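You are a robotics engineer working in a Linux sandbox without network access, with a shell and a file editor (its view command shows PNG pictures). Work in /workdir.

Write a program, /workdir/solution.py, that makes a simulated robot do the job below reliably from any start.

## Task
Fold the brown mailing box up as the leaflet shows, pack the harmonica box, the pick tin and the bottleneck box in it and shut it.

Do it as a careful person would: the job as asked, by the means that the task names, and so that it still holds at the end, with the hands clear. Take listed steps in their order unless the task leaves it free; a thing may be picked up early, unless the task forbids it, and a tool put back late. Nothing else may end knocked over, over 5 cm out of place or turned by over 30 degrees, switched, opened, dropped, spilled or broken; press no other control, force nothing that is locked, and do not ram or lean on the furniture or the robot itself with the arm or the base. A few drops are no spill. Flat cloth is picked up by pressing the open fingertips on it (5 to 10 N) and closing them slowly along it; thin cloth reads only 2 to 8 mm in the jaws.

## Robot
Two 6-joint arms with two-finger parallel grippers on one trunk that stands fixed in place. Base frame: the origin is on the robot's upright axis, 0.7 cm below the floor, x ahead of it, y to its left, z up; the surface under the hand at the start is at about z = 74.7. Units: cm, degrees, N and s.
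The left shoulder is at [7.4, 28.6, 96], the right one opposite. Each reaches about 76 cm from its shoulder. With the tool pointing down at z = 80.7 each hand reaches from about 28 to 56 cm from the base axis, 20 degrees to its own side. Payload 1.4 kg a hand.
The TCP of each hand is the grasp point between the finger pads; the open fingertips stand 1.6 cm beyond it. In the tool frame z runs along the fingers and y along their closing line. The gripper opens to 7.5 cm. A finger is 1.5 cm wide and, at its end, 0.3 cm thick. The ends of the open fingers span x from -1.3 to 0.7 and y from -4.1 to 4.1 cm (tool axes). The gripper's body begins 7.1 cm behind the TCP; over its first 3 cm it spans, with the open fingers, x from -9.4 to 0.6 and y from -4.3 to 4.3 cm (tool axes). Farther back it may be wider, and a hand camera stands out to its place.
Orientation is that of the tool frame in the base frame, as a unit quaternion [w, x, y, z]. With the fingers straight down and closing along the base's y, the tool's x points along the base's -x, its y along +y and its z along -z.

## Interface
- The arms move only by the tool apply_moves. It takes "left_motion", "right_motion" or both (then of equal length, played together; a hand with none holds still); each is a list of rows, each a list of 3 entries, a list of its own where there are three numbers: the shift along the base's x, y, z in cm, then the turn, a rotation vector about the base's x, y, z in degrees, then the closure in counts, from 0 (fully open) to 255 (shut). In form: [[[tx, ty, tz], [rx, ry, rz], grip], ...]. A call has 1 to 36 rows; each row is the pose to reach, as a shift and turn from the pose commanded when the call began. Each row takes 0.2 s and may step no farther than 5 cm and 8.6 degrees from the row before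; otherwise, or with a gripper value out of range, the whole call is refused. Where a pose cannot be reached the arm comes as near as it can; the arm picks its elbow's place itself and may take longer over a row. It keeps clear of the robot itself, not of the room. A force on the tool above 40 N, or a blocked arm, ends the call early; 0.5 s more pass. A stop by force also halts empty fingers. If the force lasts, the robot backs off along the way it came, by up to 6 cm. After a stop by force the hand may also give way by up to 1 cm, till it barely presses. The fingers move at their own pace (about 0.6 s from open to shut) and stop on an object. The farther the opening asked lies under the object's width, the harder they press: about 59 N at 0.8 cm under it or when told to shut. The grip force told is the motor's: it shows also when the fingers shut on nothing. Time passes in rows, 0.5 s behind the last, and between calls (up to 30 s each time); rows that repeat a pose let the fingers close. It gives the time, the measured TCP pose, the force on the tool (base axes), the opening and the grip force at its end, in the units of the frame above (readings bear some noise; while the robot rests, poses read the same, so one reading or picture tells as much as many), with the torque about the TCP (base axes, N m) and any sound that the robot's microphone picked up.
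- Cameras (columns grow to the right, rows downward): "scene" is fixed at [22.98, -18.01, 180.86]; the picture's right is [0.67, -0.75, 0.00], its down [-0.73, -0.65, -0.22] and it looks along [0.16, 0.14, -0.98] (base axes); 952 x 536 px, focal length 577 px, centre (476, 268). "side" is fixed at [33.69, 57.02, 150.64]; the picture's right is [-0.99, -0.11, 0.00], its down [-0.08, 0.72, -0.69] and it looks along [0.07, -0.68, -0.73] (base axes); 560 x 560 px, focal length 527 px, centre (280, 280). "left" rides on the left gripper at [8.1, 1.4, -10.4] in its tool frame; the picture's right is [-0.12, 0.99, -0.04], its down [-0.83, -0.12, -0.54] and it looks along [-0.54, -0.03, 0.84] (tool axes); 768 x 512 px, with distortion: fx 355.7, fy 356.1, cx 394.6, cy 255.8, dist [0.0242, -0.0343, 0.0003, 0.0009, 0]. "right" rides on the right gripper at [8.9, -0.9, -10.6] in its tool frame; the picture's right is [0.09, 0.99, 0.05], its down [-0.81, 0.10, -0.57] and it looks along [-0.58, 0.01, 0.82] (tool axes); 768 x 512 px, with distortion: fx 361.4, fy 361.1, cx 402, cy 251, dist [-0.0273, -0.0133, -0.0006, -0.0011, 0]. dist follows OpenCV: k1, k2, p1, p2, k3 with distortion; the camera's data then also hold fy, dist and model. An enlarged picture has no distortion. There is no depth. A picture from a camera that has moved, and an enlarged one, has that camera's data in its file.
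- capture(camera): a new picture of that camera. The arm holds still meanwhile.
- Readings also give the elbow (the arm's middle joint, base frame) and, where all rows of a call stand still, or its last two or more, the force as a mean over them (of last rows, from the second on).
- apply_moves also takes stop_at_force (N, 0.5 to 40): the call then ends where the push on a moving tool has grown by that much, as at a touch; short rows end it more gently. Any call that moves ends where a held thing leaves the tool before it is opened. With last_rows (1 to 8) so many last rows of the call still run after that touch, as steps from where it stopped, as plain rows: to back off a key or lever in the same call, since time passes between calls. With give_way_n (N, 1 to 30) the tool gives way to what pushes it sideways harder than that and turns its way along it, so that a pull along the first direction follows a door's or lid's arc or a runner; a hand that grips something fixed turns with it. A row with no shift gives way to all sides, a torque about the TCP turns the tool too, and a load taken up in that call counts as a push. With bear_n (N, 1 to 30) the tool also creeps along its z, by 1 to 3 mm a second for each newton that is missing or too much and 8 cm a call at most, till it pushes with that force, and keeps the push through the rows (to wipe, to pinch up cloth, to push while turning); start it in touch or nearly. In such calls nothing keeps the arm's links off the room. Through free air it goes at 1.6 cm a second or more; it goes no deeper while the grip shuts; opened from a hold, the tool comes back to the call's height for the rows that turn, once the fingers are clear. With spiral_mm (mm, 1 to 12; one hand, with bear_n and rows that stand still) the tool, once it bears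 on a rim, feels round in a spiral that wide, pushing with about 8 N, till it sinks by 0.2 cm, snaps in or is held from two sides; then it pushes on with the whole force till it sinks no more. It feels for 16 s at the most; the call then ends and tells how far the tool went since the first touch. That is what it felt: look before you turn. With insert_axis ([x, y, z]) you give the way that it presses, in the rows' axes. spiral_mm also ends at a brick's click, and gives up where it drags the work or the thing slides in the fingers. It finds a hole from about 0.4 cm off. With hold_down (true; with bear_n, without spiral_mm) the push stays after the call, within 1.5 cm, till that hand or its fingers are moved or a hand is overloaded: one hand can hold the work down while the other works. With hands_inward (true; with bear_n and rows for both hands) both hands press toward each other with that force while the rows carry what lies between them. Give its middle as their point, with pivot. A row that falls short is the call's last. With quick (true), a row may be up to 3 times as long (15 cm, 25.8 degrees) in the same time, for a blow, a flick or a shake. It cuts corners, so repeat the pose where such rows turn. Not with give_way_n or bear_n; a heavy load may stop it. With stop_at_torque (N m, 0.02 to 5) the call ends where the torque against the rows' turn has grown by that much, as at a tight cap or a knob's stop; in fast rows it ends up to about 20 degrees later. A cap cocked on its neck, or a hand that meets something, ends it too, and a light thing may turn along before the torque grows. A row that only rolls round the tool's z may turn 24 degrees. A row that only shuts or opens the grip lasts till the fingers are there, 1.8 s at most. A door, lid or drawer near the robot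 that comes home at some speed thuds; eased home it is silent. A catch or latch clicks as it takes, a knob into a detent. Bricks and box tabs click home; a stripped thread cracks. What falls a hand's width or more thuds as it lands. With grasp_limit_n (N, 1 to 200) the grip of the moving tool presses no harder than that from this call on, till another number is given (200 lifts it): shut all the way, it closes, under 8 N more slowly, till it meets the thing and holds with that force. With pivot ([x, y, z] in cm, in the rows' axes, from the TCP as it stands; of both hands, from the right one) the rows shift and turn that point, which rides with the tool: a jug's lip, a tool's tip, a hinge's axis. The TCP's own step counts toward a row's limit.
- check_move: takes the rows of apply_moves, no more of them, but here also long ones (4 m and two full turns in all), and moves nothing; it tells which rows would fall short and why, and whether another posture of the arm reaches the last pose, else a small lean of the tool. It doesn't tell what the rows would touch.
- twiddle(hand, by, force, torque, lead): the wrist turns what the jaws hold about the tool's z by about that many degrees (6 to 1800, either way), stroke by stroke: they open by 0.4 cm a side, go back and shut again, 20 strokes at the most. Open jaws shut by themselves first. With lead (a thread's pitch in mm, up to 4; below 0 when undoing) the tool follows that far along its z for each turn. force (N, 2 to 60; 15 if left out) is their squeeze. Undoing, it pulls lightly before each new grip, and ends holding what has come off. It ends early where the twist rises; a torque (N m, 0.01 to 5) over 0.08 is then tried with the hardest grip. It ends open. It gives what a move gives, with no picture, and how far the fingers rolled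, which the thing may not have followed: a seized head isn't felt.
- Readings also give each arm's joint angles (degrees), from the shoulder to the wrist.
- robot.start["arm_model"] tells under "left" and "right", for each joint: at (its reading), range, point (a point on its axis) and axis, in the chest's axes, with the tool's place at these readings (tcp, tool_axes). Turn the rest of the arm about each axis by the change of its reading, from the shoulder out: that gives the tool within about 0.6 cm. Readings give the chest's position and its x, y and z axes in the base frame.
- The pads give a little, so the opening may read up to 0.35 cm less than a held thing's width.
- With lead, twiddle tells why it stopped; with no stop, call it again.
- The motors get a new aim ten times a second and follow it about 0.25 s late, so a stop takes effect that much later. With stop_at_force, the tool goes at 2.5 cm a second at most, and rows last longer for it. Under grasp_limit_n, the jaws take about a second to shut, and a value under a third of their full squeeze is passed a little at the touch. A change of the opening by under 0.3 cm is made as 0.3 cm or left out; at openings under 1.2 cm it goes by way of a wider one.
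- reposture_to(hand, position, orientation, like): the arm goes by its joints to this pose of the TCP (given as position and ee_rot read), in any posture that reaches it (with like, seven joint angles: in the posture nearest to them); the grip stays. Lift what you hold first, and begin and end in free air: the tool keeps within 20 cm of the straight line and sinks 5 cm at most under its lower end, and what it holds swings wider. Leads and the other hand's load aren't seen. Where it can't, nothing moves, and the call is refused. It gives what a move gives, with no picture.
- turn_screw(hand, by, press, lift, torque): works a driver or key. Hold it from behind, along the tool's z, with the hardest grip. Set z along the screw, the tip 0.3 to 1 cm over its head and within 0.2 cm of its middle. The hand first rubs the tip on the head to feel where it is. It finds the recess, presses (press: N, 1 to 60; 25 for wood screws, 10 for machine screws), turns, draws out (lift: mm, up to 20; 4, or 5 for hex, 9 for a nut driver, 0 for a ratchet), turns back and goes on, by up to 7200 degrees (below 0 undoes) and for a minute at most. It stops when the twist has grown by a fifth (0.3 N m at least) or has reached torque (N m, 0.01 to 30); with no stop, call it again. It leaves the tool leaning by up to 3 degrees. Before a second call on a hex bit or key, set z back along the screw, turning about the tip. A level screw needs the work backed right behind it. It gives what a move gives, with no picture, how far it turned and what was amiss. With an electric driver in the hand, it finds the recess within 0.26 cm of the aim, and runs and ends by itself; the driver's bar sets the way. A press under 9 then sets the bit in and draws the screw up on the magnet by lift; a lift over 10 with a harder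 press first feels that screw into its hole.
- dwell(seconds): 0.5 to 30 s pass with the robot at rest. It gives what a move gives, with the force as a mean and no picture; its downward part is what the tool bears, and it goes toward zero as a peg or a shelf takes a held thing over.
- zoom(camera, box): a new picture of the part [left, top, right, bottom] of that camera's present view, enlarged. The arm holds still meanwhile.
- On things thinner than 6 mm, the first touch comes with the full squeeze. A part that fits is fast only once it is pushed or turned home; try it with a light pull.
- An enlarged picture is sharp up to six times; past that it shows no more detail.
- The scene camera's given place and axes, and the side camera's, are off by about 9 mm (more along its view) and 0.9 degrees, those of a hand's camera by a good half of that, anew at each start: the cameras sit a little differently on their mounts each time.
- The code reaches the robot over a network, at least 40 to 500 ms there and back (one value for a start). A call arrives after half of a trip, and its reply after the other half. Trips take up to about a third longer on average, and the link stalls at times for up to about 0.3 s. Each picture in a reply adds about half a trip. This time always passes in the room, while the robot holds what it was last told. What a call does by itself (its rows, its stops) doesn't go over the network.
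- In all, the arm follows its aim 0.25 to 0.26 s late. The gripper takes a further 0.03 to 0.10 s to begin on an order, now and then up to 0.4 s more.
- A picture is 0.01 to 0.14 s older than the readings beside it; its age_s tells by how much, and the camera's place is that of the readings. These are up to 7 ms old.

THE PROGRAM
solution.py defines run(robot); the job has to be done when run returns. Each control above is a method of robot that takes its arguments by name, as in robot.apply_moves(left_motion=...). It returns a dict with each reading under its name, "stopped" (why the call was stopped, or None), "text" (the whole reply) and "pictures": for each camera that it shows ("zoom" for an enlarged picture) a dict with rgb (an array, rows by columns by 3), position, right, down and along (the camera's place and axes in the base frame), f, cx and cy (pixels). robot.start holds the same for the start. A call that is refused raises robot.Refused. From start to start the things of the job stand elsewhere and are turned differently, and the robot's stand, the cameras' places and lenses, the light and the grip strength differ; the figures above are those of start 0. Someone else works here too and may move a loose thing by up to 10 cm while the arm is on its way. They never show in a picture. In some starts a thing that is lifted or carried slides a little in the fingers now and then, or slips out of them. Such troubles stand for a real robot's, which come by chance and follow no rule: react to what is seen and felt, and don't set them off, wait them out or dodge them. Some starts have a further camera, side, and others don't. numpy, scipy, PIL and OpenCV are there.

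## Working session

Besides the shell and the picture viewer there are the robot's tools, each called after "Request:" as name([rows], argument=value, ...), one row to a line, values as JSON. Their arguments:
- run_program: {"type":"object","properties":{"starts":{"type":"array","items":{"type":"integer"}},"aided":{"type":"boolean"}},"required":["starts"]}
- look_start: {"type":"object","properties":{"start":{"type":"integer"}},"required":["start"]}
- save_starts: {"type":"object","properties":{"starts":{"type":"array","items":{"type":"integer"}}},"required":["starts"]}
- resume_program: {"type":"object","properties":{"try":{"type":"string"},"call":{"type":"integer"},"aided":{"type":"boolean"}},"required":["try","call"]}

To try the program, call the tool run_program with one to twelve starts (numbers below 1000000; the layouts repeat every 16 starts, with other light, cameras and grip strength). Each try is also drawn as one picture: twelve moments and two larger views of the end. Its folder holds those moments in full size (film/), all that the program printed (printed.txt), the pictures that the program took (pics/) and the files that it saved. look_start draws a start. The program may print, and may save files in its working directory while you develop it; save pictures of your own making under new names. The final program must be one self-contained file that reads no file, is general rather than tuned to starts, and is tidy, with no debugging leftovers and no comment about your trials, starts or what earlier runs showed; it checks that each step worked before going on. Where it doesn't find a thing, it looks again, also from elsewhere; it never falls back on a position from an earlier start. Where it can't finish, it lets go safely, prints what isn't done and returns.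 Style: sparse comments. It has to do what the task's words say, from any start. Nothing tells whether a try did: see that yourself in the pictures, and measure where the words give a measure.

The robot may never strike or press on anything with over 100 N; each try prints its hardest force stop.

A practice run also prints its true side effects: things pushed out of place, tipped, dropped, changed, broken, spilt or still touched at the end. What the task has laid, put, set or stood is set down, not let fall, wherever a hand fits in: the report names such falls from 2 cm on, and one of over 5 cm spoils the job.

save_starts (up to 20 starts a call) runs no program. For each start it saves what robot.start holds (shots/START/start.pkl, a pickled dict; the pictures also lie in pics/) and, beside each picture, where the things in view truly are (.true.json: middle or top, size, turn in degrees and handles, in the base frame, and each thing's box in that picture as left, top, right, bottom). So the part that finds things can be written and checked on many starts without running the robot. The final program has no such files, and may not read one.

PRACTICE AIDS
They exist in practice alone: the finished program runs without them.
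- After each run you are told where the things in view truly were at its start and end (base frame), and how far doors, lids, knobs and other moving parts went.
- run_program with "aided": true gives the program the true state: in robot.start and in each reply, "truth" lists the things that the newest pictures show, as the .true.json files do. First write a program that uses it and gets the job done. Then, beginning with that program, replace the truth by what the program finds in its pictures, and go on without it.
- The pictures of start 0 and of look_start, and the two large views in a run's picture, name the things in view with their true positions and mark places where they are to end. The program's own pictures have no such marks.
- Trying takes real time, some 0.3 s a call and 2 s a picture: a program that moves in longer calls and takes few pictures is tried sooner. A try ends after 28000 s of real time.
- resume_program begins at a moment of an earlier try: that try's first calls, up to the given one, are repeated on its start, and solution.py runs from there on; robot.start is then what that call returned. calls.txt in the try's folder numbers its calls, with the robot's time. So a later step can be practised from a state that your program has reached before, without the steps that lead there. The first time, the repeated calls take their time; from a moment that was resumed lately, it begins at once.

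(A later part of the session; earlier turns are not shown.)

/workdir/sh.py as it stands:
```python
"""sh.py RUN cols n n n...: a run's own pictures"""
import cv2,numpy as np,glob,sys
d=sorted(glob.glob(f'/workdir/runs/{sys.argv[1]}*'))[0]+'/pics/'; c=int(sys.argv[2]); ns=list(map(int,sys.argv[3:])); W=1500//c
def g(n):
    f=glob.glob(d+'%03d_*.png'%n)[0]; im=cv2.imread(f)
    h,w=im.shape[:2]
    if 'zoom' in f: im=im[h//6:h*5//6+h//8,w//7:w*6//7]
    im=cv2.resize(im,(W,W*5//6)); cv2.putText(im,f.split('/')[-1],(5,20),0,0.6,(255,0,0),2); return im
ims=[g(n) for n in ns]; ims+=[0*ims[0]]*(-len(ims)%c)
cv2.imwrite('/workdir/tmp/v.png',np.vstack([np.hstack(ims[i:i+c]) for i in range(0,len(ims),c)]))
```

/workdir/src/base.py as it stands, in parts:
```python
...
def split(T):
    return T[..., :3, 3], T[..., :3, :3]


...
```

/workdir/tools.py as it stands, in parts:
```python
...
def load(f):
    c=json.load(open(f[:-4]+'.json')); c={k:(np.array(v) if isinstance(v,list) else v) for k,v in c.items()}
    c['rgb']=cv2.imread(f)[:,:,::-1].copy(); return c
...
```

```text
start 730006: the program ran to its end; ended at 1325 s after 574 calls; force stops 0; side effects: none; picture: runs/110_start730006/film.png
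truly, at the start (base frame, cm): brown mailing box middle [41.5, 11.0, 75.0], turned 147.0 degrees; harmonica box middle [71.6, -26.1, 77.0], turned -93.0 degrees; brown mailing box inside top [41.4, 10.8, 75.1], turned 147.0 degrees; pick tin middle [65.5, -30.9, 76.9], turned -159.0 degrees; bottleneck box middle [57.6, -28.3, 77.2], turned -118.0 degrees; brown mailing box right back ear middle [25.8, 7.4, 75.0], turned to 0.0 degrees (shut 90.0, open 0.0); brown mailing box left lid wing middle [37.2, -14.1, 75.0], turned to 0.0 degrees (shut 90.0, open 0.0); brown mailing box back wall middle [35.1, 1.2, 75.0], turned to -0.0 degrees (shut 90.0, open 0.0); brown mailing box lid flap middle [23.0, -17.1, 75.0], turned to 0.0 degrees (shut 90.0, open 0.0); brown mailing box right lid wing middle [20.2, -2.8, 75.0], turned to 0.0 degrees (shut 90.0, open 0.0); brown mailing box right side middle [32.2, 17.2, 75.0], turned to 0.0 degrees (shut 90.0, open 0.0); brown mailing box lid middle [28.9, -8.2, 75.0], turned to -0.0 degrees (shut 90.0, open 0.0); brown mailing box left back ear middle [44.5, -4.9, 75.0], turned to 0.0 degrees (shut 90.0, open 0.0); brown mailing box right front ear middle [38.6, 27.0, 75.0], turned to -0.0 degrees (shut 90.0, open 0.0); brown mailing box left side middle [50.9, 4.8, 75.0], turned to -0.0 degrees (shut 90.0, open 0.0); brown mailing box front wall middle [48.0, 20.8, 75.0], turned to -0.0 degrees (shut 90.0, open 0.0)
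truly, at the end (base frame, cm): brown mailing box middle [42.2, 4.9, 75.0], turned 167.0 degrees; harmonica box middle [41.2, 0.7, 76.3], turned 168.0 degrees; brown mailing box inside top [42.1, 4.7, 75.1], turned 167.0 degrees; pick tin middle [38.7, 8.1, 76.3], turned 159.0 degrees; bottleneck box middle [45.6, 6.8, 76.6], turned -102.0 degrees; teal band t-shirt middle [32.2, -49.1, 78.0], its own corners (two of the hem, then the upper outer ends) [[24.3, -48.6, 75.0], [31.6, -48.7, 75.0], [36.0, -59.5, 74.9], [27.7, -40.8, 74.9]], the middle of its top edge [40.3, -52.3, 75.3], 20% lying open
truly, parts that move: brown mailing box right back ear turns from 90 (shut) to 0 (open) degrees: 0 at the start, -19.3 to 150.9 on the way, 89.8 at the end; brown mailing box left lid wing turns from 90 (shut) to 0 (open) degrees: 0 at the start, 0 to 158.3 on the way, 93.8 at the end; brown mailing box back wall turns from 90 (shut) to 0 (open) degrees: -0 at the start, -2.6 to 90.5 on the way, 87.7 at the end; brown mailing box lid flap turns from 90 (shut) to 0 (open) degrees: 0 at the start, 0 to 106.7 on the way, 85.3 at the end; brown mailing box right lid wing turns from 90 (shut) to 0 (open) degrees: 0 at the start, 0 to 152.3 on the way, 90.3 at the end; brown mailing box right side turns from 90 (shut) to 0 (open) degrees: 0 at the start, 0 to 143.1 on the way, 89.6 at the end; brown mailing box lid turns from 90 (shut) to 0 (open) degrees: -0 at the start, -1.2 to 94.5 on the way, 94.5 at the end; brown mailing box left back ear turns from 90 (shut) to 0 (open) degrees: 0 at the start, -17.4 to 151.6 on the way, 89.8 at the end

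start 730011: the program ran to its end; ended at 1106 s after 553 calls; force stops 0; side effects: none; picture: runs/110_start730011/film.png
truly, at the start (base frame, cm): brown mailing box middle [25.0, 19.3, 74.4], turned -179.0 degrees; harmonica box middle [56.7, 9.6, 76.5], turned 158.0 degrees; brown mailing box inside top [25.0, 19.1, 74.5], turned -179.0 degrees; pick tin middle [55.8, 4.0, 76.3], turned -140.0 degrees; bottleneck box middle [52.3, -3.9, 76.8], turned 149.0 degrees; brown mailing box lid middle [25.6, -3.6, 74.4], turned to 0.0 degrees (shut 90.0, open 0.0); brown mailing box left front ear middle [35.9, 31.3, 74.4], turned to -0.0 degrees (shut 90.0, open 0.0); brown mailing box left lid wing middle [35.8, -3.7, 74.4], turned to 0.0 degrees (shut 90.0, open 0.0); brown mailing box left side middle [36.2, 19.6, 74.4], turned to 0.0 degrees (shut 90.0, open 0.0); brown mailing box lid flap middle [25.8, -14.4, 74.4], turned to 0.0 degrees (shut 90.0, open 0.0); brown mailing box front wall middle [24.7, 31.0, 74.4], turned to -0.0 degrees (shut 90.0, open 0.0); brown mailing box right lid wing middle [15.4, -4.2, 74.4], turned to 0.0 degrees (shut 90.0, open 0.0); brown mailing box wall top middle [24.6, 33.9, 74.4], turned to -0.0 degrees (shut 90.0, open 0.0); brown mailing box back wall middle [25.3, 7.6, 74.4], turned to -0.0 degrees (shut 90.0, open 0.0); brown mailing box inner wall middle [24.6, 36.7, 74.4], turned to 0.0 degrees (shut 90.0, open 0.0); brown mailing box left back ear middle [36.5, 7.9, 74.4], turned to 0.0 degrees (shut 90.0, open 0.0)
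truly, at the end (base frame, cm): brown mailing box middle [35.6, 4.9, 74.4], turned 172.0 degrees; harmonica box middle [31.2, 5.2, 75.9], turned 82.0 degrees; brown mailing box inside top [35.6, 4.7, 74.5], turned 172.0 degrees; pick tin middle [38.4, 8.5, 75.7], turned 126.0 degrees; bottleneck box middle [37.4, 1.5, 76.1], turned 171.0 degrees; teal band t-shirt middle [31.3, -43.9, 77.4], its own corners (two of the hem, then the upper outer ends) [[23.5, -45.3, 74.4], [30.6, -43.6, 74.4], [37.4, -53.1, 74.4], [25.0, -36.9, 74.4]], the middle of its top edge [39.9, -45.1, 74.7], 20% lying open
truly, parts that move: brown mailing box lid turns from 90 (shut) to 0 (open) degrees: 0 at the start, -1.4 to 94.5 on the way, 94.5 at the end; brown mailing box left front ear turns from 90 (shut) to 0 (open) degrees: -0 at the start, -18.9 to 131.5 on the way, 89.6 at the end; brown mailing box left lid wing turns from 90 (shut) to 0 (open) degrees: 0 at the start, 0 to 157.3 on the way, 93.1 at the end; brown mailing box left side turns from 90 (shut) to 0 (open) degrees: 0 at the start, 0 to 143 on the way, 89.6 at the end; brown mailing box lid flap turns from 90 (shut) to 0 (open) degrees: 0 at the start, 0 to 106.5 on the way, 85.3 at the end; brown mailing box front wall turns from 90 (shut) to 0 (open) degrees: -0 at the start, -0 to 93.4 on the way, 89.5 at the end; brown mailing box right lid wing turns from 90 (shut) to 0 (open) degrees: 0 at the start, 0 to 153.9 on the way, 90.9 at the end; brown mailing box wall top turns from 90 (shut) to 0 (open) degrees: -0 at the start, -0 to 97.4 on the way, 80.3 at the end
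```

```bash
cd /workdir && cmp solution.py old/final_109.py && echo same && ls runs/110_start52013/pics | grep png | tail -130 | tr '\n' ' '; echo; tail -290 runs/110_start52013/calls.txt | awk '{printf "%s:%s:%s ", $1,int($2),substr($4,1,3)}'; echo; cat mk.py; cat src/devrig.py
```

```text
same
501_zoom.png 502_zoom.png 503_right.png 506_right.png 507_zoom.png 515_zoom.png 516_zoom.png 517_right.png 524_zoom.png 525_zoom.png 526_right.png 527_zoom.png 528_zoom.png 530_right.png 532_right.png 533_zoom.png 541_zoom.png 542_zoom.png 543_right.png 545_right.png 546_zoom.png 553_zoom.png 554_zoom.png 555_right.png 563_zoom.png 564_zoom.png 565_right.png 566_zoom.png 567_zoom.png 568_right.png 570_right.png 571_zoom.png 579_zoom.png 580_zoom.png 581_right.png 583_right.png 584_zoom.png 593_zoom.png 594_zoom.png 595_right.png 597_right.png 598_zoom.png 606_zoom.png 607_zoom.png 608_right.png 610_right.png 611_zoom.png 619_zoom.png 620_zoom.png 621_right.png 623_right.png 624_zoom.png 633_zoom.png 634_zoom.png 635_right.png 637_right.png 638_zoom.png 646_zoom.png 647_zoom.png 648_right.png 650_right.png 651_zoom.png 658_zoom.png 659_zoom.png 660_right.png 662_right.png 663_zoom.png 672_zoom.png 673_zoom.png 674_right.png 676_right.png 677_zoom.png 684_zoom.png 685_zoom.png 686_right.png 688_right.png 689_zoom.png 696_zoom.png 697_zoom.png 698_right.png 700_right.png 701_zoom.png 710_zoom.png 711_zoom.png 712_right.png 714_right.png 715_zoom.png 723_zoom.png 724_zoom.png 725_right.png 727_right.png 728_zoom.png 736_zoom.png 737_zoom.png 738_right.png 740_right.png 741_zoom.png 748_zoom.png 749_zoom.png 750_right.png 753_right.png 754_zoom.png 762_zoom.png 763_zoom.png 764_right.png 766_right.png 767_zoom.png 775_zoom.png 776_zoom.png 777_right.png 779_right.png 780_zoom.png 786_zoom.png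 787_zoom.png 788_right.png 790_right.png 791_zoom.png 800_zoom.png 801_zoom.png 802_right.png 804_right.png 805_zoom.png 813_zoom.png 814_zoom.png 815_right.png 817_right.png 818_zoom.png 825_zoom.png 826_zoom.png 827_right.png 
486:1016:app 487:1017:app 488:1018:app 489:1022:app 490:1025:app 491:1027:app 492:1027:zoo 493:1029:zoo 494:1031:cap 495:1034:app 496:1034:cap 497:1036:zoo 498:1039:app 499:1039:app 500:1041:app 501:1045:app 502:1047:app 503:1050:app 504:1050:zoo 505:1051:zoo 506:1051:cap 507:1053:app 508:1054:app 509:1054:app 510:1057:app 511:1059:app 512:1060:app 513:1060:zoo 514:1060:zoo 515:1061:cap 516:1062:zoo 517:1064:zoo 518:1065:cap 519:1074:app 520:1074:cap 521:1074:zoo 522:1075:app 523:1076:app 524:1077:app 525:1079:app 526:1080:app 527:1083:app 528:1085:app 529:1085:zoo 530:1086:zoo 531:1086:cap 532:1098:app 533:1098:cap 534:1099:zoo 535:1100:app 536:1101:app 537:1101:app 538:1103:app 539:1109:app 540:1112:app 541:1114:app 542:1114:zoo 543:1114:zoo 544:1115:cap 545:1121:app 546:1121:cap 547:1121:zoo 548:1122:app 549:1123:app 550:1124:app 551:1125:app 552:1132:app 553:1134:app 554:1137:app 555:1137:zoo 556:1137:zoo 557:1137:cap 558:1145:app 559:1145:cap 560:1145:zoo 561:1146:app 562:1147:app 563:1148:app 564:1149:app 565:1151:app 566:1154:app 567:1156:app 568:1156:zoo 569:1156:zoo 570:1157:cap 571:1161:app 572:1161:cap 573:1161:zoo 574:1162:app 575:1163:app 576:1164:app 577:1165:app 578:1167:app 579:1170:app 580:1172:app 581:1172:zoo 582:1172:zoo 583:1173:cap 584:1180:app 585:1180:cap 586:1181:zoo 587:1182:app 588:1183:app 589:1183:app 590:1185:app 591:1191:app 592:1194:app 593:1196:app 594:1196:zoo 595:1196:zoo 596:1197:cap 597:1202:app 598:1203:cap 599:1203:zoo 600:1204:app 601:1205:app 602:1206:app 603:1208:app 604:1211:app 605:1213:app 606:1213:zoo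 607:1213:zoo 608:1214:cap 609:1222:app 610:1222:cap 611:1222:zoo 612:1223:app 613:1224:app 614:1225:app 615:1226:app 616:1230:app 617:1233:app 618:1236:app 619:1236:zoo 620:1236:zoo 621:1237:cap 622:1242:app 623:1242:cap 624:1242:zoo 625:1244:app 626:1244:app 627:1246:app 628:1248:app 629:1251:app 630:1253:app 631:1253:zoo 632:1253:zoo 633:1253:cap 634:1263:app 635:1263:cap 636:1263:zoo 637:1265:app 638:1265:app 639:1267:app 640:1269:app 641:1271:app 642:1273:app 643:1274:zoo 644:1274:zoo 645:1274:cap 646:1284:app 647:1284:cap 648:1284:zoo 649:1286:app 650:1286:app 651:1287:app 652:1289:app 653:1295:app 654:1298:app 655:1300:app 656:1300:zoo 657:1301:zoo 658:1301:cap 659:1309:app 660:1309:cap 661:1309:zoo 662:1310:app 663:1311:app 664:1312:app 665:1313:app 666:1315:app 667:1318:app 668:1320:app 669:1320:zoo 670:1320:zoo 671:1321:cap 672:1327:app 673:1327:cap 674:1327:zoo 675:1328:app 676:1329:app 677:1330:app 678:1331:app 679:1338:app 680:1340:app 681:1343:app 682:1343:zoo 683:1343:zoo 684:1343:cap 685:1350:app 686:1350:cap 687:1350:zoo 688:1351:app 689:1352:app 690:1354:app 691:1355:app 692:1358:app 693:1360:app 694:1360:zoo 695:1361:zoo 696:1361:cap 697:1367:app 698:1367:cap 699:1367:zoo 700:1369:app 701:1369:app 702:1370:app 703:1372:app 704:1376:app 705:1378:app 706:1381:app 707:1381:zoo 708:1381:zoo 709:1381:cap 710:1388:app 711:1388:cap 712:1388:zoo 713:1389:app 714:1390:app 715:1391:app 716:1392:app 717:1394:app 718:1397:app 719:1399:app 720:1399:zoo 721:1399:zoo 722:1400:cap 723:1404:app 724:1404:cap 725:1404:zoo 726:1405:app 727:1407:app 728:1409:app 729:1412:app 730:1414:app 731:1414:zoo 732:1414:zoo 733:1414:cap 734:1426:app 735:1426:cap 736:1426:zoo 737:1428:app 738:1428:app 739:1429:app 740:1431:app 741:1437:app 742:1440:app 743:1442:app 744:1442:zoo 745:1442:zoo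 746:1443:cap 747:1448:app 748:1449:cap 749:1449:zoo 750:1450:app 751:1451:app 752:1452:app 753:1453:app 754:1455:app 755:1458:app 756:1460:app 757:1460:zoo 758:1460:zoo 759:1461:cap 760:1466:app 761:1466:cap 762:1467:zoo 763:1468:app 764:1469:app 765:1470:app 766:1474:app 767:1477:app 768:1479:app 769:1479:zoo 770:1479:zoo 771:1480:cap 772:1481:app 773:1482:app 774:1483:app 775:1488:app 
import sys,glob,os,re,py_compile
args=sys.argv[1:]; mark=None
if '-m' in args:
    i=args.index('-m'); mark=args[i+1]; del args[i:i+2]
final='final' in args
s=''.join(open(f'/workdir/src/{p}.py').read() for p in ['base','model','arm','view','belief','rig','plan','find','job','pack']+['devrig']*(not final))
if mark:
    runs,name=mark.split(':'); ds=[sorted(glob.glob(f'/workdir/runs/{run}*'))[0] for run in runs.split(',')]
    s+='SAVED=%r\nSTAGE=%r\n'%([open(f'{d}/mark_{name}.txt').read() for d in ds],name)
    for d in ds: print(d,re.search(r'MARK %s (\d+)'%name,open(d+'/log.txt').read()).group(0))
for a in args*(not final): s+=open(a).read() if os.path.exists(a) else a+'\n'
open('/workdir/solution.py','w').write(s); py_compile.compile('/workdir/solution.py',doraise=True)


import pickle, time, base64, zlib
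np.set_printoptions(suppress=True, precision=2, linewidth=220)
TR={'left side':'side-','right side':'side+','left front ear':'front ear-','right front ear':'front ear+','left back ear':'back ear-','right back ear':'back ear+','front wall':'front','wall top':'top','inner wall':'inner','back wall':'back','lid':'lid','left lid wing':'wing-','right lid wing':'wing+','lid flap':'flap'}
AB={'side-':'S-','side+':'S+','front ear-':'FE-','front ear+':'FE+','back ear-':'BE-','back ear+':'BE+','front':'F','top':'T','inner':'I','back':'B','lid':'L','wing-':'W-','wing+':'W+','flap':'FL'}
def truebox(T):
    b=T['base']; B=Box(x=b['centre'][0],y=b['centre'][1],z=(b['centre'][2]+sum(b['foot_top_z']))/3-0.15,yaw=b['yaw'])
    for k,v in TR.items():
        if k in T: B[v]=T[k]['now']
    if b['tilt']>6 and B['back']>6:
        t=B['tip']=b['tilt']; B['x'],B['y'],_=B.at(0,-9.15*(1-cosd(t)),0); B['z']-=9.15*sind(t)
    return B
def draw(view,box,col=(0,255,0),im=None,r=20):
    if im is None: im=view.rgb[:,:,::-1].copy()
    k,P,*_=box.edges(view.p); UV=view.project(P)
    for kk,uv,ok in zip(k,UV,view.shows(UV)):
        if ok: cv2.circle(im,(int(uv[0]*16),int(uv[1]*16)),r,col if not EDGE_CREASE[kk] else (255,128,0),-1,cv2.LINE_AA,4)
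    return im
SAVED=STAGE=UNTIL=None; NOSIDE=False; VERBOSE=()
STAGES=['survey','fold_sides','fold_ears','fold_front','fold_back','fold_wings','pack_all','shut_lid']
import io,traceback
Plain=Job
LAST=[0,0]; _weigh=Belief.weigh
def weigh(b,views,guesses,*a):
    LAST[:]=_weigh(b,views,guesses,*a),guesses; return LAST[0]
Belief.weigh=weigh
class Job(Plain):
    verbose=False
    def __init__(self, robot):
        self.truth={}; self.n=0; self.shots=[]; self.t=0; self.tag=''; self.fresh=set(); self.chosen=''
        self.robot=robot
        if not SAVED: super().__init__(robot)
        else:
            class U(pickle.Unpickler):
                def persistent_load(s,k): return self if k=='self' else globals()[k]
            self.__dict__.update(min((U(io.BytesIO(zlib.decompress(base64.b64decode(s)))).load() for s in SAVED),key=lambda d:sum(norm((a.reading@pose(-TIP))[:3,3]-robot.start[a.name+'_position']) for a in d['arms'])+abs(d['t']-robot.start['t'])))
            for a in self.arms: a.error=self.belief.x[self.belief.part[a.name+' arm']]
        if NOSIDE is True or NOSIDE==2 and not SAVED and round(self.fixed['scene'].p0[0]*100)%2: self.fixed.pop('side',None)
        self.log('cameras',*self.fixed)
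        self.note(robot.start)
    def mark(self,name):
        self.call('dwell',seconds=0.5)
        for v in self.fixed.values(): v.rgb=v.tones=v.free=None
        class P(pickle.Pickler):
            def persistent_id(s,o): return 'self' if o is self else o.__name__ if isinstance(o,type) and globals().get(o.__name__) is o and o.__module__==__name__ else None
        f=io.BytesIO(); P(f).dump({k:v for k,v in self.__dict__.items() if k not in('robot','shots','views','reply')})
        open('mark_%s.txt'%name,'w').write(base64.b64encode(zlib.compress(f.getvalue())).decode())
        self.log('MARK',name,self.n,'t=%.0f'%self.t)
    def log(self,*a):
        with open('log.txt','a') as f: print(*a,file=f)
    def note(self,r):
        self.t=r.get('t',self.t); self.reply=r
        for t in r.get('truth') or []:
            k=t['name'].replace('brown mailing box','').strip() or 'base'; self.truth[k]=t; self.fresh.add(TR.get(k,k))
    def call(self,control,**kw):
        self.n+=1
        if control=='apply_moves': self.fresh=set()
        r=super().call(control,**kw); self.note(r)
        if control not in('zoom','capture','check_move'):
            extra=[l for l in r['text'].split('\n') if not re.match(r'(None|stops so|t:|left_|right_|chest|left joints|right joints)',l)]
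            if extra: self.log('   !! [%d]'%self.n,self.tag,re.sub(r'\(the readings.*|out of reach, app.*?can:','',' / '.join(extra)))
        return r
    def play(self,arm,rows,options,*a):
        ok=super().play(arm,rows,options,*a); r=self.reply
        with open('moves.pkl','ab') as f: pickle.dump(dict(n=self.n,ok=ok,side=arm.side,sent=arm.sent,rows=rows,read=arm.reading,F=r[arm.name+'_contact_force'],Fm=arm.force,M=r[arm.name+'_moment'],tag=self.tag,w=arm.opening),f)
        with open('long.txt','a') as f: print(self.state(),file=f)
        if self.tag.split(' ')[0] in VERBOSE and not self.__dict__.get('travelling'): self.snap()
        return ok
    def travel(self,*a,**k):
        self.travelling=True
        try: super().travel(*a,**k)
        finally: self.travelling=False
    def view(self,camera,*a):
        v=super().view(camera,*a); v.n,v.cam=self.n,camera; self.__dict__.setdefault('views',[]).append(v); del self.views[:-6]
        return v
    def keep(self,view,im=None):
        cv2.imwrite('v%04d.jpg'%view.n,view.rgb[:,:,::-1] if im is None else im,[1,85])
        self.shots.append(dict(n=view.n,cam=view.cam,tag=self.tag))
        pickle.dump(self.shots,open('shots.pkl','wb'))
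    def packview(self,v):
        return dict(view={a:b for a,b in v.__dict__.items() if a not in('rgb','tones','free')},rgb=cv2.imencode('.jpg',v.rgb,[1,97,cv2.IMWRITE_JPEG_SAMPLING_FACTOR,0x111111])[1],free=cv2.imencode('.png',v.free)[1])
    def look(self,cameras,*a,**k):
        before=(self.belief.x.copy(),self.belief.C.copy())
        ok=super().look(cameras,*a,**k); vs=self.views[-len(cameras):]; s,guesses=LAST
        for v in vs: self.keep(v,draw(v,self.box))
        pickle.dump(dict(views=[self.packview(v) for v in vs],before=before,truth=self.truth,fresh=self.fresh,a=[guesses],tag=self.tag,s=s),open('f%04d.pkl'%self.n,'wb'))
        if s<0.55 and len(cameras)>1 or s<0.55 and 'scene' in cameras: self.log('   [%d] %s %s %.2f'%(self.n,self.tag,'+'.join(c[:2] for c in cameras),s))
        return ok
    def spot(self,item,near,cameras):
        ok=super().spot(item,near,cameras); vs=self.views[-len(cameras):]; t=self.truth.get(item.name)
        for v in vs:
            im=v.rgb[:,:,::-1].copy()
            if ok: cv2.polylines(im,[cv2.convexHull(np.int32(v.project(moved(item.T,item.corners))))],True,(0,255,0),1)
            self.keep(v,im)
        pickle.dump(dict(views=[self.packview(v) for v in vs],near=near,item=item.name,truth=self.truth,x=self.belief.x),open('i%04d.pkl'%self.n,'wb'))
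        self.log('   [%d] spot %s %s'%(self.n,item.name[:4],'+'.join(c[:2] for c in cameras)),'LOST' if not ok else item.place.round(1),*([] if not(ok and t) else ['err',(item.place-V(*t['centre'][:2],t['foot_top_z'][0])).round(1),'' if item.round else '%+.0f'%wrap(atand(item.T[1,0],item.T[0,0])-t['yaw'],180),'TILT%d'%t['tilt'] if t['tilt']>3 else '']))
        return ok
    def snap(self,size=44,at=(0,3,3)):
        self.keep(self.view('side' if 'side' in self.fixed else 'scene',min((a.tip for a in self.arms if not a.holding and not (a.push==HOLD).all()),key=lambda p:norm(p-self.box.at(0,5,0))),30))
    def review(self,*a,**k):
        r=super().review(*a,**k); self.log(self.state(True)); return r
    def set_hands(self,o):
        if o.score<0.5: self.log('   set %s %.2f'%(self.tag,o.score),o.arm and o.arm.name)
        return super().set_hands(o)
    def recover(self):
        self.log('   MISHAP',self.tag,sys.exc_info()[1]); super().recover(); self.log(self.state(True))
    def state(self,review=False):
        b=self.box; f=lambda v,d:'['+' '.join('%.*f'%(d,x) for x in v)+']'
        T=truebox(self.truth) if 'base' in self.truth else b; key='was%d'%review
        was=self.__dict__.get(key,Box()); self.__dict__[key]=dict(T)
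        d=[wrap(b[k]-T[k]) for k in STATE[:4]]; s=''
        if max(abs(wrap(T[k]-was[k])) for k in STATE)>1: s+='box %.1f %.1f %.0f '%(T['x'],T['y'],T['yaw'])+('tilt%d '%self.truth['base']['tilt'] if 'base' in self.truth and self.truth['base']['tilt'] else '')
        if (np.abs(d)>[.5,.5,.35,2]).any(): s+='ERR(%+.1f %+.1f %+.1f %+.0f) '%tuple(d)
        wrong=lambda k: review and k in self.fresh and abs(b[k]-T[k])>5 and k not in('top','inner')
        s+=' '.join('%s=%.0f%s'%(AB[k],T[k],'(%.0f)'%b[k] if wrong(k) else '') for k in AB if abs(T[k]-was[k])>1.5 or wrong(k))
        if not review: s+=''.join(' | %s%s F%s w%.1f'%(a.name[0].upper(),f((inv(b.T)@a.pose)[:3,3],1),f(a.force@b.T[:3,:3],0),a.opening) for a in self.arms if a.tip[2]<b['z']+20 and not (a.push==HOLD).all())
        return '[%d] %s: %s'%(self.n,self.tag,s)
import sys
def tagged(name):
    def f(self,*a,**k):
        if name in STAGES and not (STAGES.index(STAGE) if STAGE else -1)<STAGES.index(name)<=(STAGES.index(UNTIL) if UNTIL else 9): return
        old=self.tag; self.tag=' '.join([name]+[AB.get(v,v) if isinstance(v,str) else v.name[:4] if isinstance(v,Item) else '%.0f,%.0f,%.0f'%(v['x'],v['y'],v['yaw']) for v in (a[0][-1:] if name=='carry' else a[:1]) if isinstance(v,(str,Item,Box))])
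        try: r=getattr(Plain,name)(self,*a,**k)
        except Exception as e:
            if name in STAGES: self.log('TROUBLE',self.tag,repr(e),*([] if isinstance(e,Trouble) else traceback.format_exc().split('\n')[-7:-2]))
            raise
        if name in STAGES: self.mark(name)
        self.tag=old; return r
    setattr(Job,name,f)
for _n in STAGES+'break_crease stand_up overbend carry fold_ear lift_front roll_front lift_back raise_back lay_lid shut pack draw press_front tuck change_hold'.split(): tagged(_n)
def why(g,st,box=None):
    box=box or g.box
    for arm in [a for a in g.arms if not a.holding and st.only in (None,a)]:
        P=box.T@st.poses; E=arm.ease(P)
        R=np.array([room(hand_at(arm,st.poses[:,i],s.opening),box.but(s.angles),s.floor,st.held) for i,s in enumerate(st.stages[:1]+st.stages)]).T+0.5
        C=np.array([g.clear_of_things(hand_at(arm,P[:,i],s.opening),st.held) for i,s in enumerate(st.stages[:1]+st.stages)]).T/1.5
        i=np.argmax(np.min([E,R,C],0).min(1))
        g.log('  why',arm.name,'x%.0f t%.0f'%(st.grips[i][0,3],atand(st.grips[i][0,2],st.grips[i][2,2])),'ease',E[i].round(1),'room',R[i].round(1),'things',C[i].round(1),'q',Posture(arm.side,P[i,np.argmin(E[i])]).q.round())
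```

View /workdir/runs/110_start52013/film.png

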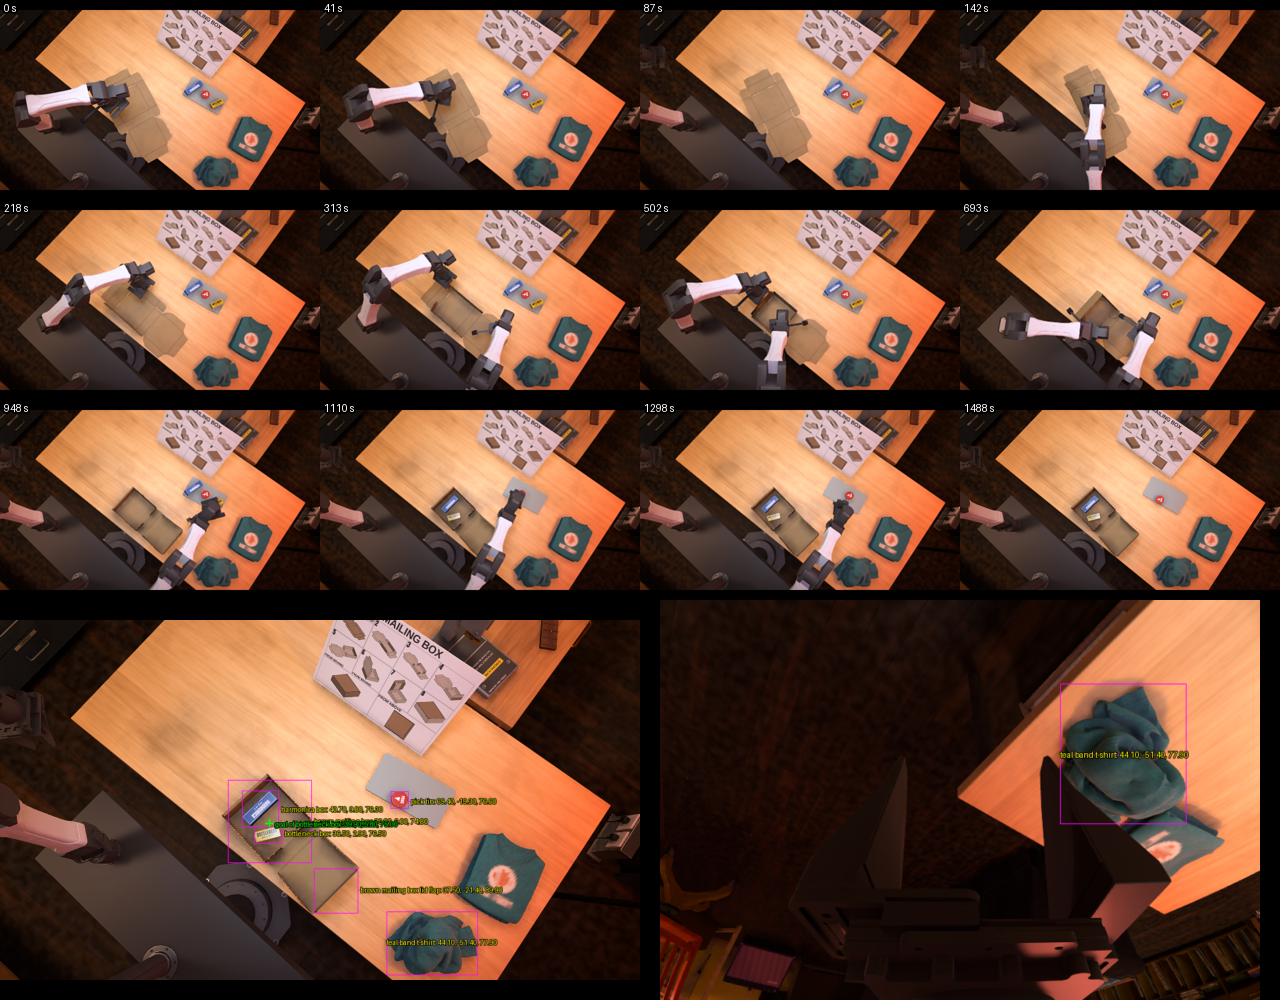

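```bash
cd /workdir && python3 sh.py 110_start52013 6 570 581 583 595 597 608 610 621 623 635 637 648 650 660 662 674 676 686 688 698 700 712 714 725 && python3 - <<'E'
import json,glob
import numpy as np
np.set_printoptions(precision=2,suppress=True)
for f in sorted(glob.glob('/workdir/runs/110_start52013/pics/*_right.json')):
    n=int(f.split('/')[-1][:3])
    if n>=470:
        j=json.load(open(f)); print(n,np.array(j['position']),np.array(j['along']),np.array(j['right']))
E
```

```text
470 [ 38.71 -32.13  91.08] [-0.22  0.77 -0.6 ] [-0.95 -0.02  0.32]
490 [ 56.55 -21.5   86.2 ] [ 0.91 -0.42  0.  ] [0.41 0.9  0.17]
503 [ 52.41 -30.13  85.48] [ 1.    0.08 -0.01] [-0.08  0.98  0.18]
506 [ 56.53 -27.8   88.06] [ 1.    0.01 -0.  ] [-0.01  0.97 -0.23]
517 [24.88  8.86 85.38] [ 0.88 -0.47  0.02] [ 0.46  0.85 -0.26]
526 [25.05  8.76 84.83] [ 0.88 -0.48  0.02] [ 0.46  0.84 -0.28]
530 [25.05  8.76 84.83] [ 0.88 -0.48  0.02] [ 0.46  0.84 -0.28]
532 [52.85 -8.42 86.29] [ 0.97 -0.24  0.01] [0.24 0.96 0.17]
543 [ 50.41 -18.03  85.4 ] [ 0.97  0.23 -0.02] [-0.23  0.96  0.19]
545 [ 52.02 -17.66  90.45] [ 0.95  0.27 -0.18] [-0.27  0.96 -0.01]
555 [24.95  8.72 87.08] [ 0.98  0.01 -0.18] [-0.02  1.   -0.06]
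565 [24.97  8.73 86.61] [ 0.99  0.01 -0.17] [-0.02  1.   -0.05]
568 [24.97  8.73 86.61] [ 0.99  0.01 -0.17] [-0.02  1.   -0.05]
570 [ 68.04 -12.04  91.21] [ 0.42 -0.76 -0.49] [ 0.53 -0.23  0.82]
581 [65.31 -9.47 90.94] [ 0.42 -0.76 -0.5 ] [ 0.53 -0.24  0.81]
583 [ 55.29 -21.94  86.18] [0.97 0.26 0.01] [-0.25  0.94 -0.23]
595 [ 52.04 -23.23  85.47] [ 0.96  0.26 -0.01] [-0.26  0.94 -0.23]
597 [ 56.63 -18.85  85.7 ] [ 1.   -0.01  0.02] [0.   0.98 0.17]
608 [ 53.22 -19.72  85.17] [ 1.   -0.01  0.  ] [0.   0.98 0.18]
610 [ 72.14 -25.79  93.3 ] [ 0.16  0.83 -0.53] [-0.39 -0.44 -0.81]
621 [ 70.17 -29.29  92.68] [ 0.15  0.83 -0.54] [-0.4  -0.44 -0.8 ]
623 [ 69.44 -25.93  93.34] [ 0.3   0.79 -0.54] [-0.46 -0.37 -0.81]
635 [ 67.62 -29.69  92.8 ] [ 0.3   0.79 -0.54] [-0.47 -0.38 -0.8 ]
637 [ 59.12 -27.91  86.21] [0.86 0.51 0.01] [-0.5   0.84 -0.23]
648 [ 55.84 -28.17  85.36] [ 0.86  0.51 -0.  ] [-0.5   0.84 -0.22]
650 [ 70.41 -26.56  93.4 ] [ 0.31  0.79 -0.54] [-0.46 -0.37 -0.81]
660 [ 68.84 -30.08  92.85] [ 0.29  0.79 -0.54] [-0.47 -0.38 -0.8 ]
662 [ 59.46 -29.59  85.92] [0.86 0.51 0.01] [-0.5   0.84 -0.23]
674 [ 56.16 -29.77  85.49] [ 0.86  0.51 -0.  ] [-0.5   0.84 -0.22]
676 [ 70.93 -28.36  93.32] [ 0.31  0.79 -0.54] [-0.46 -0.37 -0.81]
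686 [ 69.   -31.86  92.88] [ 0.3   0.79 -0.54] [-0.47 -0.37 -0.8 ]
688 [ 68.18 -14.58  91.72] [ 0.43 -0.75 -0.5 ] [ 0.52 -0.24  0.82]
698 [ 65.78 -11.96  91.  ] [ 0.42 -0.76 -0.5 ] [ 0.53 -0.24  0.81]
700 [ 59.   -28.78  85.9 ] [0.86 0.51 0.01] [-0.49  0.84 -0.22]
712 [ 56.07 -29.9   85.45] [ 0.86  0.51 -0.  ] [-0.5   0.84 -0.22]
714 [ 69.16 -13.89  91.4 ] [ 0.43 -0.75 -0.5 ] [ 0.53 -0.24  0.82]
725 [ 66.27 -11.51  91.04] [ 0.42 -0.76 -0.5 ] [ 0.53 -0.24  0.81]
727 [ 57.45 -21.69  85.56] [ 1.   -0.    0.02] [0.   0.98 0.18]
738 [ 54.04 -22.61  85.13] [ 1.   -0.01  0.  ] [0.01 0.98 0.18]
740 [ 67.5  -14.32  91.57] [ 0.55 -0.67 -0.5 ] [ 0.56 -0.15  0.82]
750 [ 64.88 -11.76  91.32] [ 0.55 -0.67 -0.5 ] [ 0.56 -0.15  0.81]
753 [ 57.37 -20.59  85.56] [ 1.   -0.02  0.02] [0.02 0.98 0.18]
764 [ 53.7  -21.    85.24] [ 1.   -0.01  0.  ] [0.01 0.98 0.18]
766 [ 67.69 -12.81  91.63] [ 0.56 -0.66 -0.5 ] [ 0.56 -0.14  0.82]
777 [ 64.91 -10.14  90.92] [ 0.55 -0.67 -0.5 ] [ 0.56 -0.15  0.81]
779 [ 67.96 -10.33  91.93] [ 0.44 -0.76 -0.49] [ 0.51 -0.24  0.83]
788 [65.1  -7.95 90.92] [ 0.42 -0.76 -0.49] [ 0.53 -0.24  0.82]
790 [ 58.43 -25.21  86.06] [0.86 0.51 0.01] [-0.49  0.84 -0.22]
802 [ 55.35 -26.57  85.33] [ 0.86  0.51 -0.  ] [-0.5   0.84 -0.22]
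804 [ 71.91 -25.8   93.43] [ 0.17  0.83 -0.54] [-0.4  -0.44 -0.81]
815 [ 70.11 -29.02  92.78] [ 0.16  0.83 -0.53] [-0.39 -0.44 -0.81]
817 [ 59.69 -26.73  86.23] [0.86 0.52 0.01] [-0.5   0.83 -0.22]
827 [ 56.46 -27.27  85.31] [ 0.86  0.51 -0.  ] [-0.5   0.84 -0.22]
```

View /workdir/tmp/v.png

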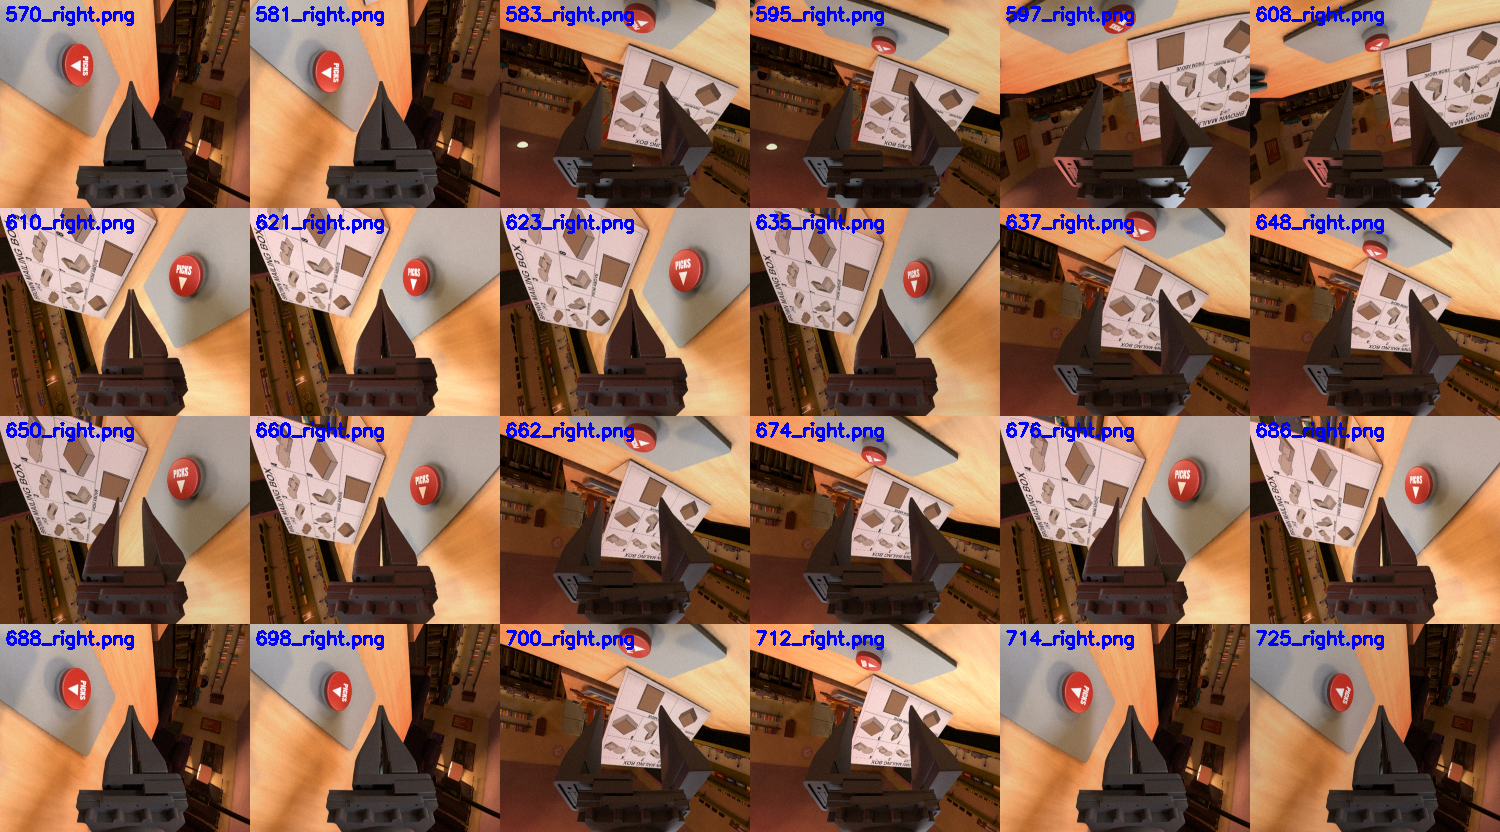

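```bash
cd /workdir && nproc && cat > t30.py <<'E'
import json,glob,sys,cv2
import numpy as np
np.set_printoptions(precision=1,suppress=True)
d=sorted(glob.glob(f'/workdir/runs/{sys.argv[1]}*'))[0]
for f in sorted(glob.glob(d+'/pics/*.json')):
    n=int(f.split('/')[-1][:3])
    if n<int(sys.argv[2]) or 'true' in f: continue
    j=json.load(open(f)); im=cv2.imread(f[:-4]+'png').astype(float)
    p=np.array(j['position']); R=np.column_stack([j['right'],j['down'],j['along']])
    m=(im[...,2]>120)&(im[...,1]<0.42*im[...,2])&(im[...,0]<0.42*im[...,2])&(abs(im[...,1]-im[...,0])<25)
    v,u=np.nonzero(m)
    dd=np.column_stack([(u-j['cx'])/j['f'],(v-j['cy'])/j['f'],np.ones(len(u))])@R.T
    P=p+dd*((float(sys.argv[3])-p[2])/dd[:,2:])
    P=P[(np.hypot(P[:,0]-71,P[:,1]+20)<9)&(dd[:,2]<0)]
    if len(P)>30:
        c,r=cv2.minEnclosingCircle(np.float32(P[:,:2]))
        print(n,f.split('_')[-1][:-5],'cam z %.0f'%p[2],np.array(c),'r %.1f'%r)
E
python3 t30.py 110_start52013 560 77.8 | grep -v right
```

```text
2
563 zoom cam z 185 [ 74.5 -19.4] r 2.4
564 zoom cam z 146 [ 73.9 -20. ] r 2.5
566 zoom cam z 185 [ 74.5 -19.3] r 2.4
567 zoom cam z 146 [ 73.9 -20. ] r 2.5
571 zoom cam z 185 [ 74.6 -19.3] r 2.3
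579 zoom cam z 185 [ 71.4 -17.4] r 2.2
580 zoom cam z 146 [ 70.6 -18. ] r 2.5
593 zoom cam z 185 [ 73.2 -17.4] r 2.4
594 zoom cam z 146 [ 72.6 -18. ] r 2.5
606 zoom cam z 185 [ 74.9 -17.2] r 2.3
607 zoom cam z 146 [ 74.3 -17.8] r 2.5
611 zoom cam z 185 [ 76.  -18.1] r 1.6
619 zoom cam z 185 [ 74.2 -18. ] r 2.3
620 zoom cam z 146 [ 73.6 -18.7] r 2.5
624 zoom cam z 185 [ 74.2 -18.2] r 2.3
633 zoom cam z 185 [ 73.6 -19. ] r 2.3
634 zoom cam z 146 [ 72.8 -19.6] r 2.5
646 zoom cam z 185 [ 75.3 -18.7] r 2.4
647 zoom cam z 146 [ 74.8 -19.4] r 2.5
651 zoom cam z 185 [ 75.4 -19. ] r 2.3
658 zoom cam z 185 [ 74.3 -21.7] r 1.8
659 zoom cam z 146 [ 73.1 -21.3] r 2.5
672 zoom cam z 185 [ 75.6 -20.5] r 2.4
673 zoom cam z 146 [ 75.1 -21.1] r 2.5
677 zoom cam z 185 [ 76.1 -21.3] r 2.1
684 zoom cam z 185 [ 74.9 -21.5] r 2.3
685 zoom cam z 146 [ 74.2 -22.2] r 2.5
689 zoom cam z 185 [ 74.7 -21.6] r 2.4
696 zoom cam z 185 [ 73.5 -20.6] r 2.2
697 zoom cam z 146 [ 72.8 -21.4] r 2.5
710 zoom cam z 185 [ 75.5 -21.5] r 2.4
711 zoom cam z 146 [ 75.  -22.2] r 2.5
715 zoom cam z 185 [ 75.5 -21.5] r 2.4
723 zoom cam z 185 [ 74.3 -20.4] r 2.2
724 zoom cam z 146 [ 73.6 -21.3] r 2.5
728 zoom cam z 185 [ 73. -19.] r 0.6
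736 zoom cam z 185 [ 75.8 -20.2] r 2.3
737 zoom cam z 146 [ 75.1 -20.9] r 2.5
741 zoom cam z 185 [ 75.6 -20.2] r 2.4
748 zoom cam z 185 [ 73.9 -19. ] r 2.4
749 zoom cam z 146 [ 73.4 -19.6] r 2.5
754 zoom cam z 185 [ 72.5 -18. ] r 0.7
762 zoom cam z 185 [ 75.5 -18.7] r 2.3
763 zoom cam z 146 [ 74.9 -19.3] r 2.5
767 zoom cam z 185 [ 75.5 -18.6] r 2.4
775 zoom cam z 185 [ 74.3 -17.5] r 2.2
776 zoom cam z 146 [ 73.6 -18.4] r 2.5
780 zoom cam z 185 [ 74.3 -17.7] r 2.3
786 zoom cam z 185 [ 73.  -16.5] r 2.1
787 zoom cam z 146 [ 72.2 -17.6] r 2.5
800 zoom cam z 185 [ 74.7 -16.7] r 2.4
801 zoom cam z 146 [ 74.1 -17.3] r 2.5
805 zoom cam z 185 [ 75.8 -17.9] r 1.5
813 zoom cam z 185 [ 74.  -17.8] r 2.2
814 zoom cam z 146 [ 73.2 -18.5] r 2.5
826 zoom cam z 146 [ 69.2 -19.3] r 2.5
```

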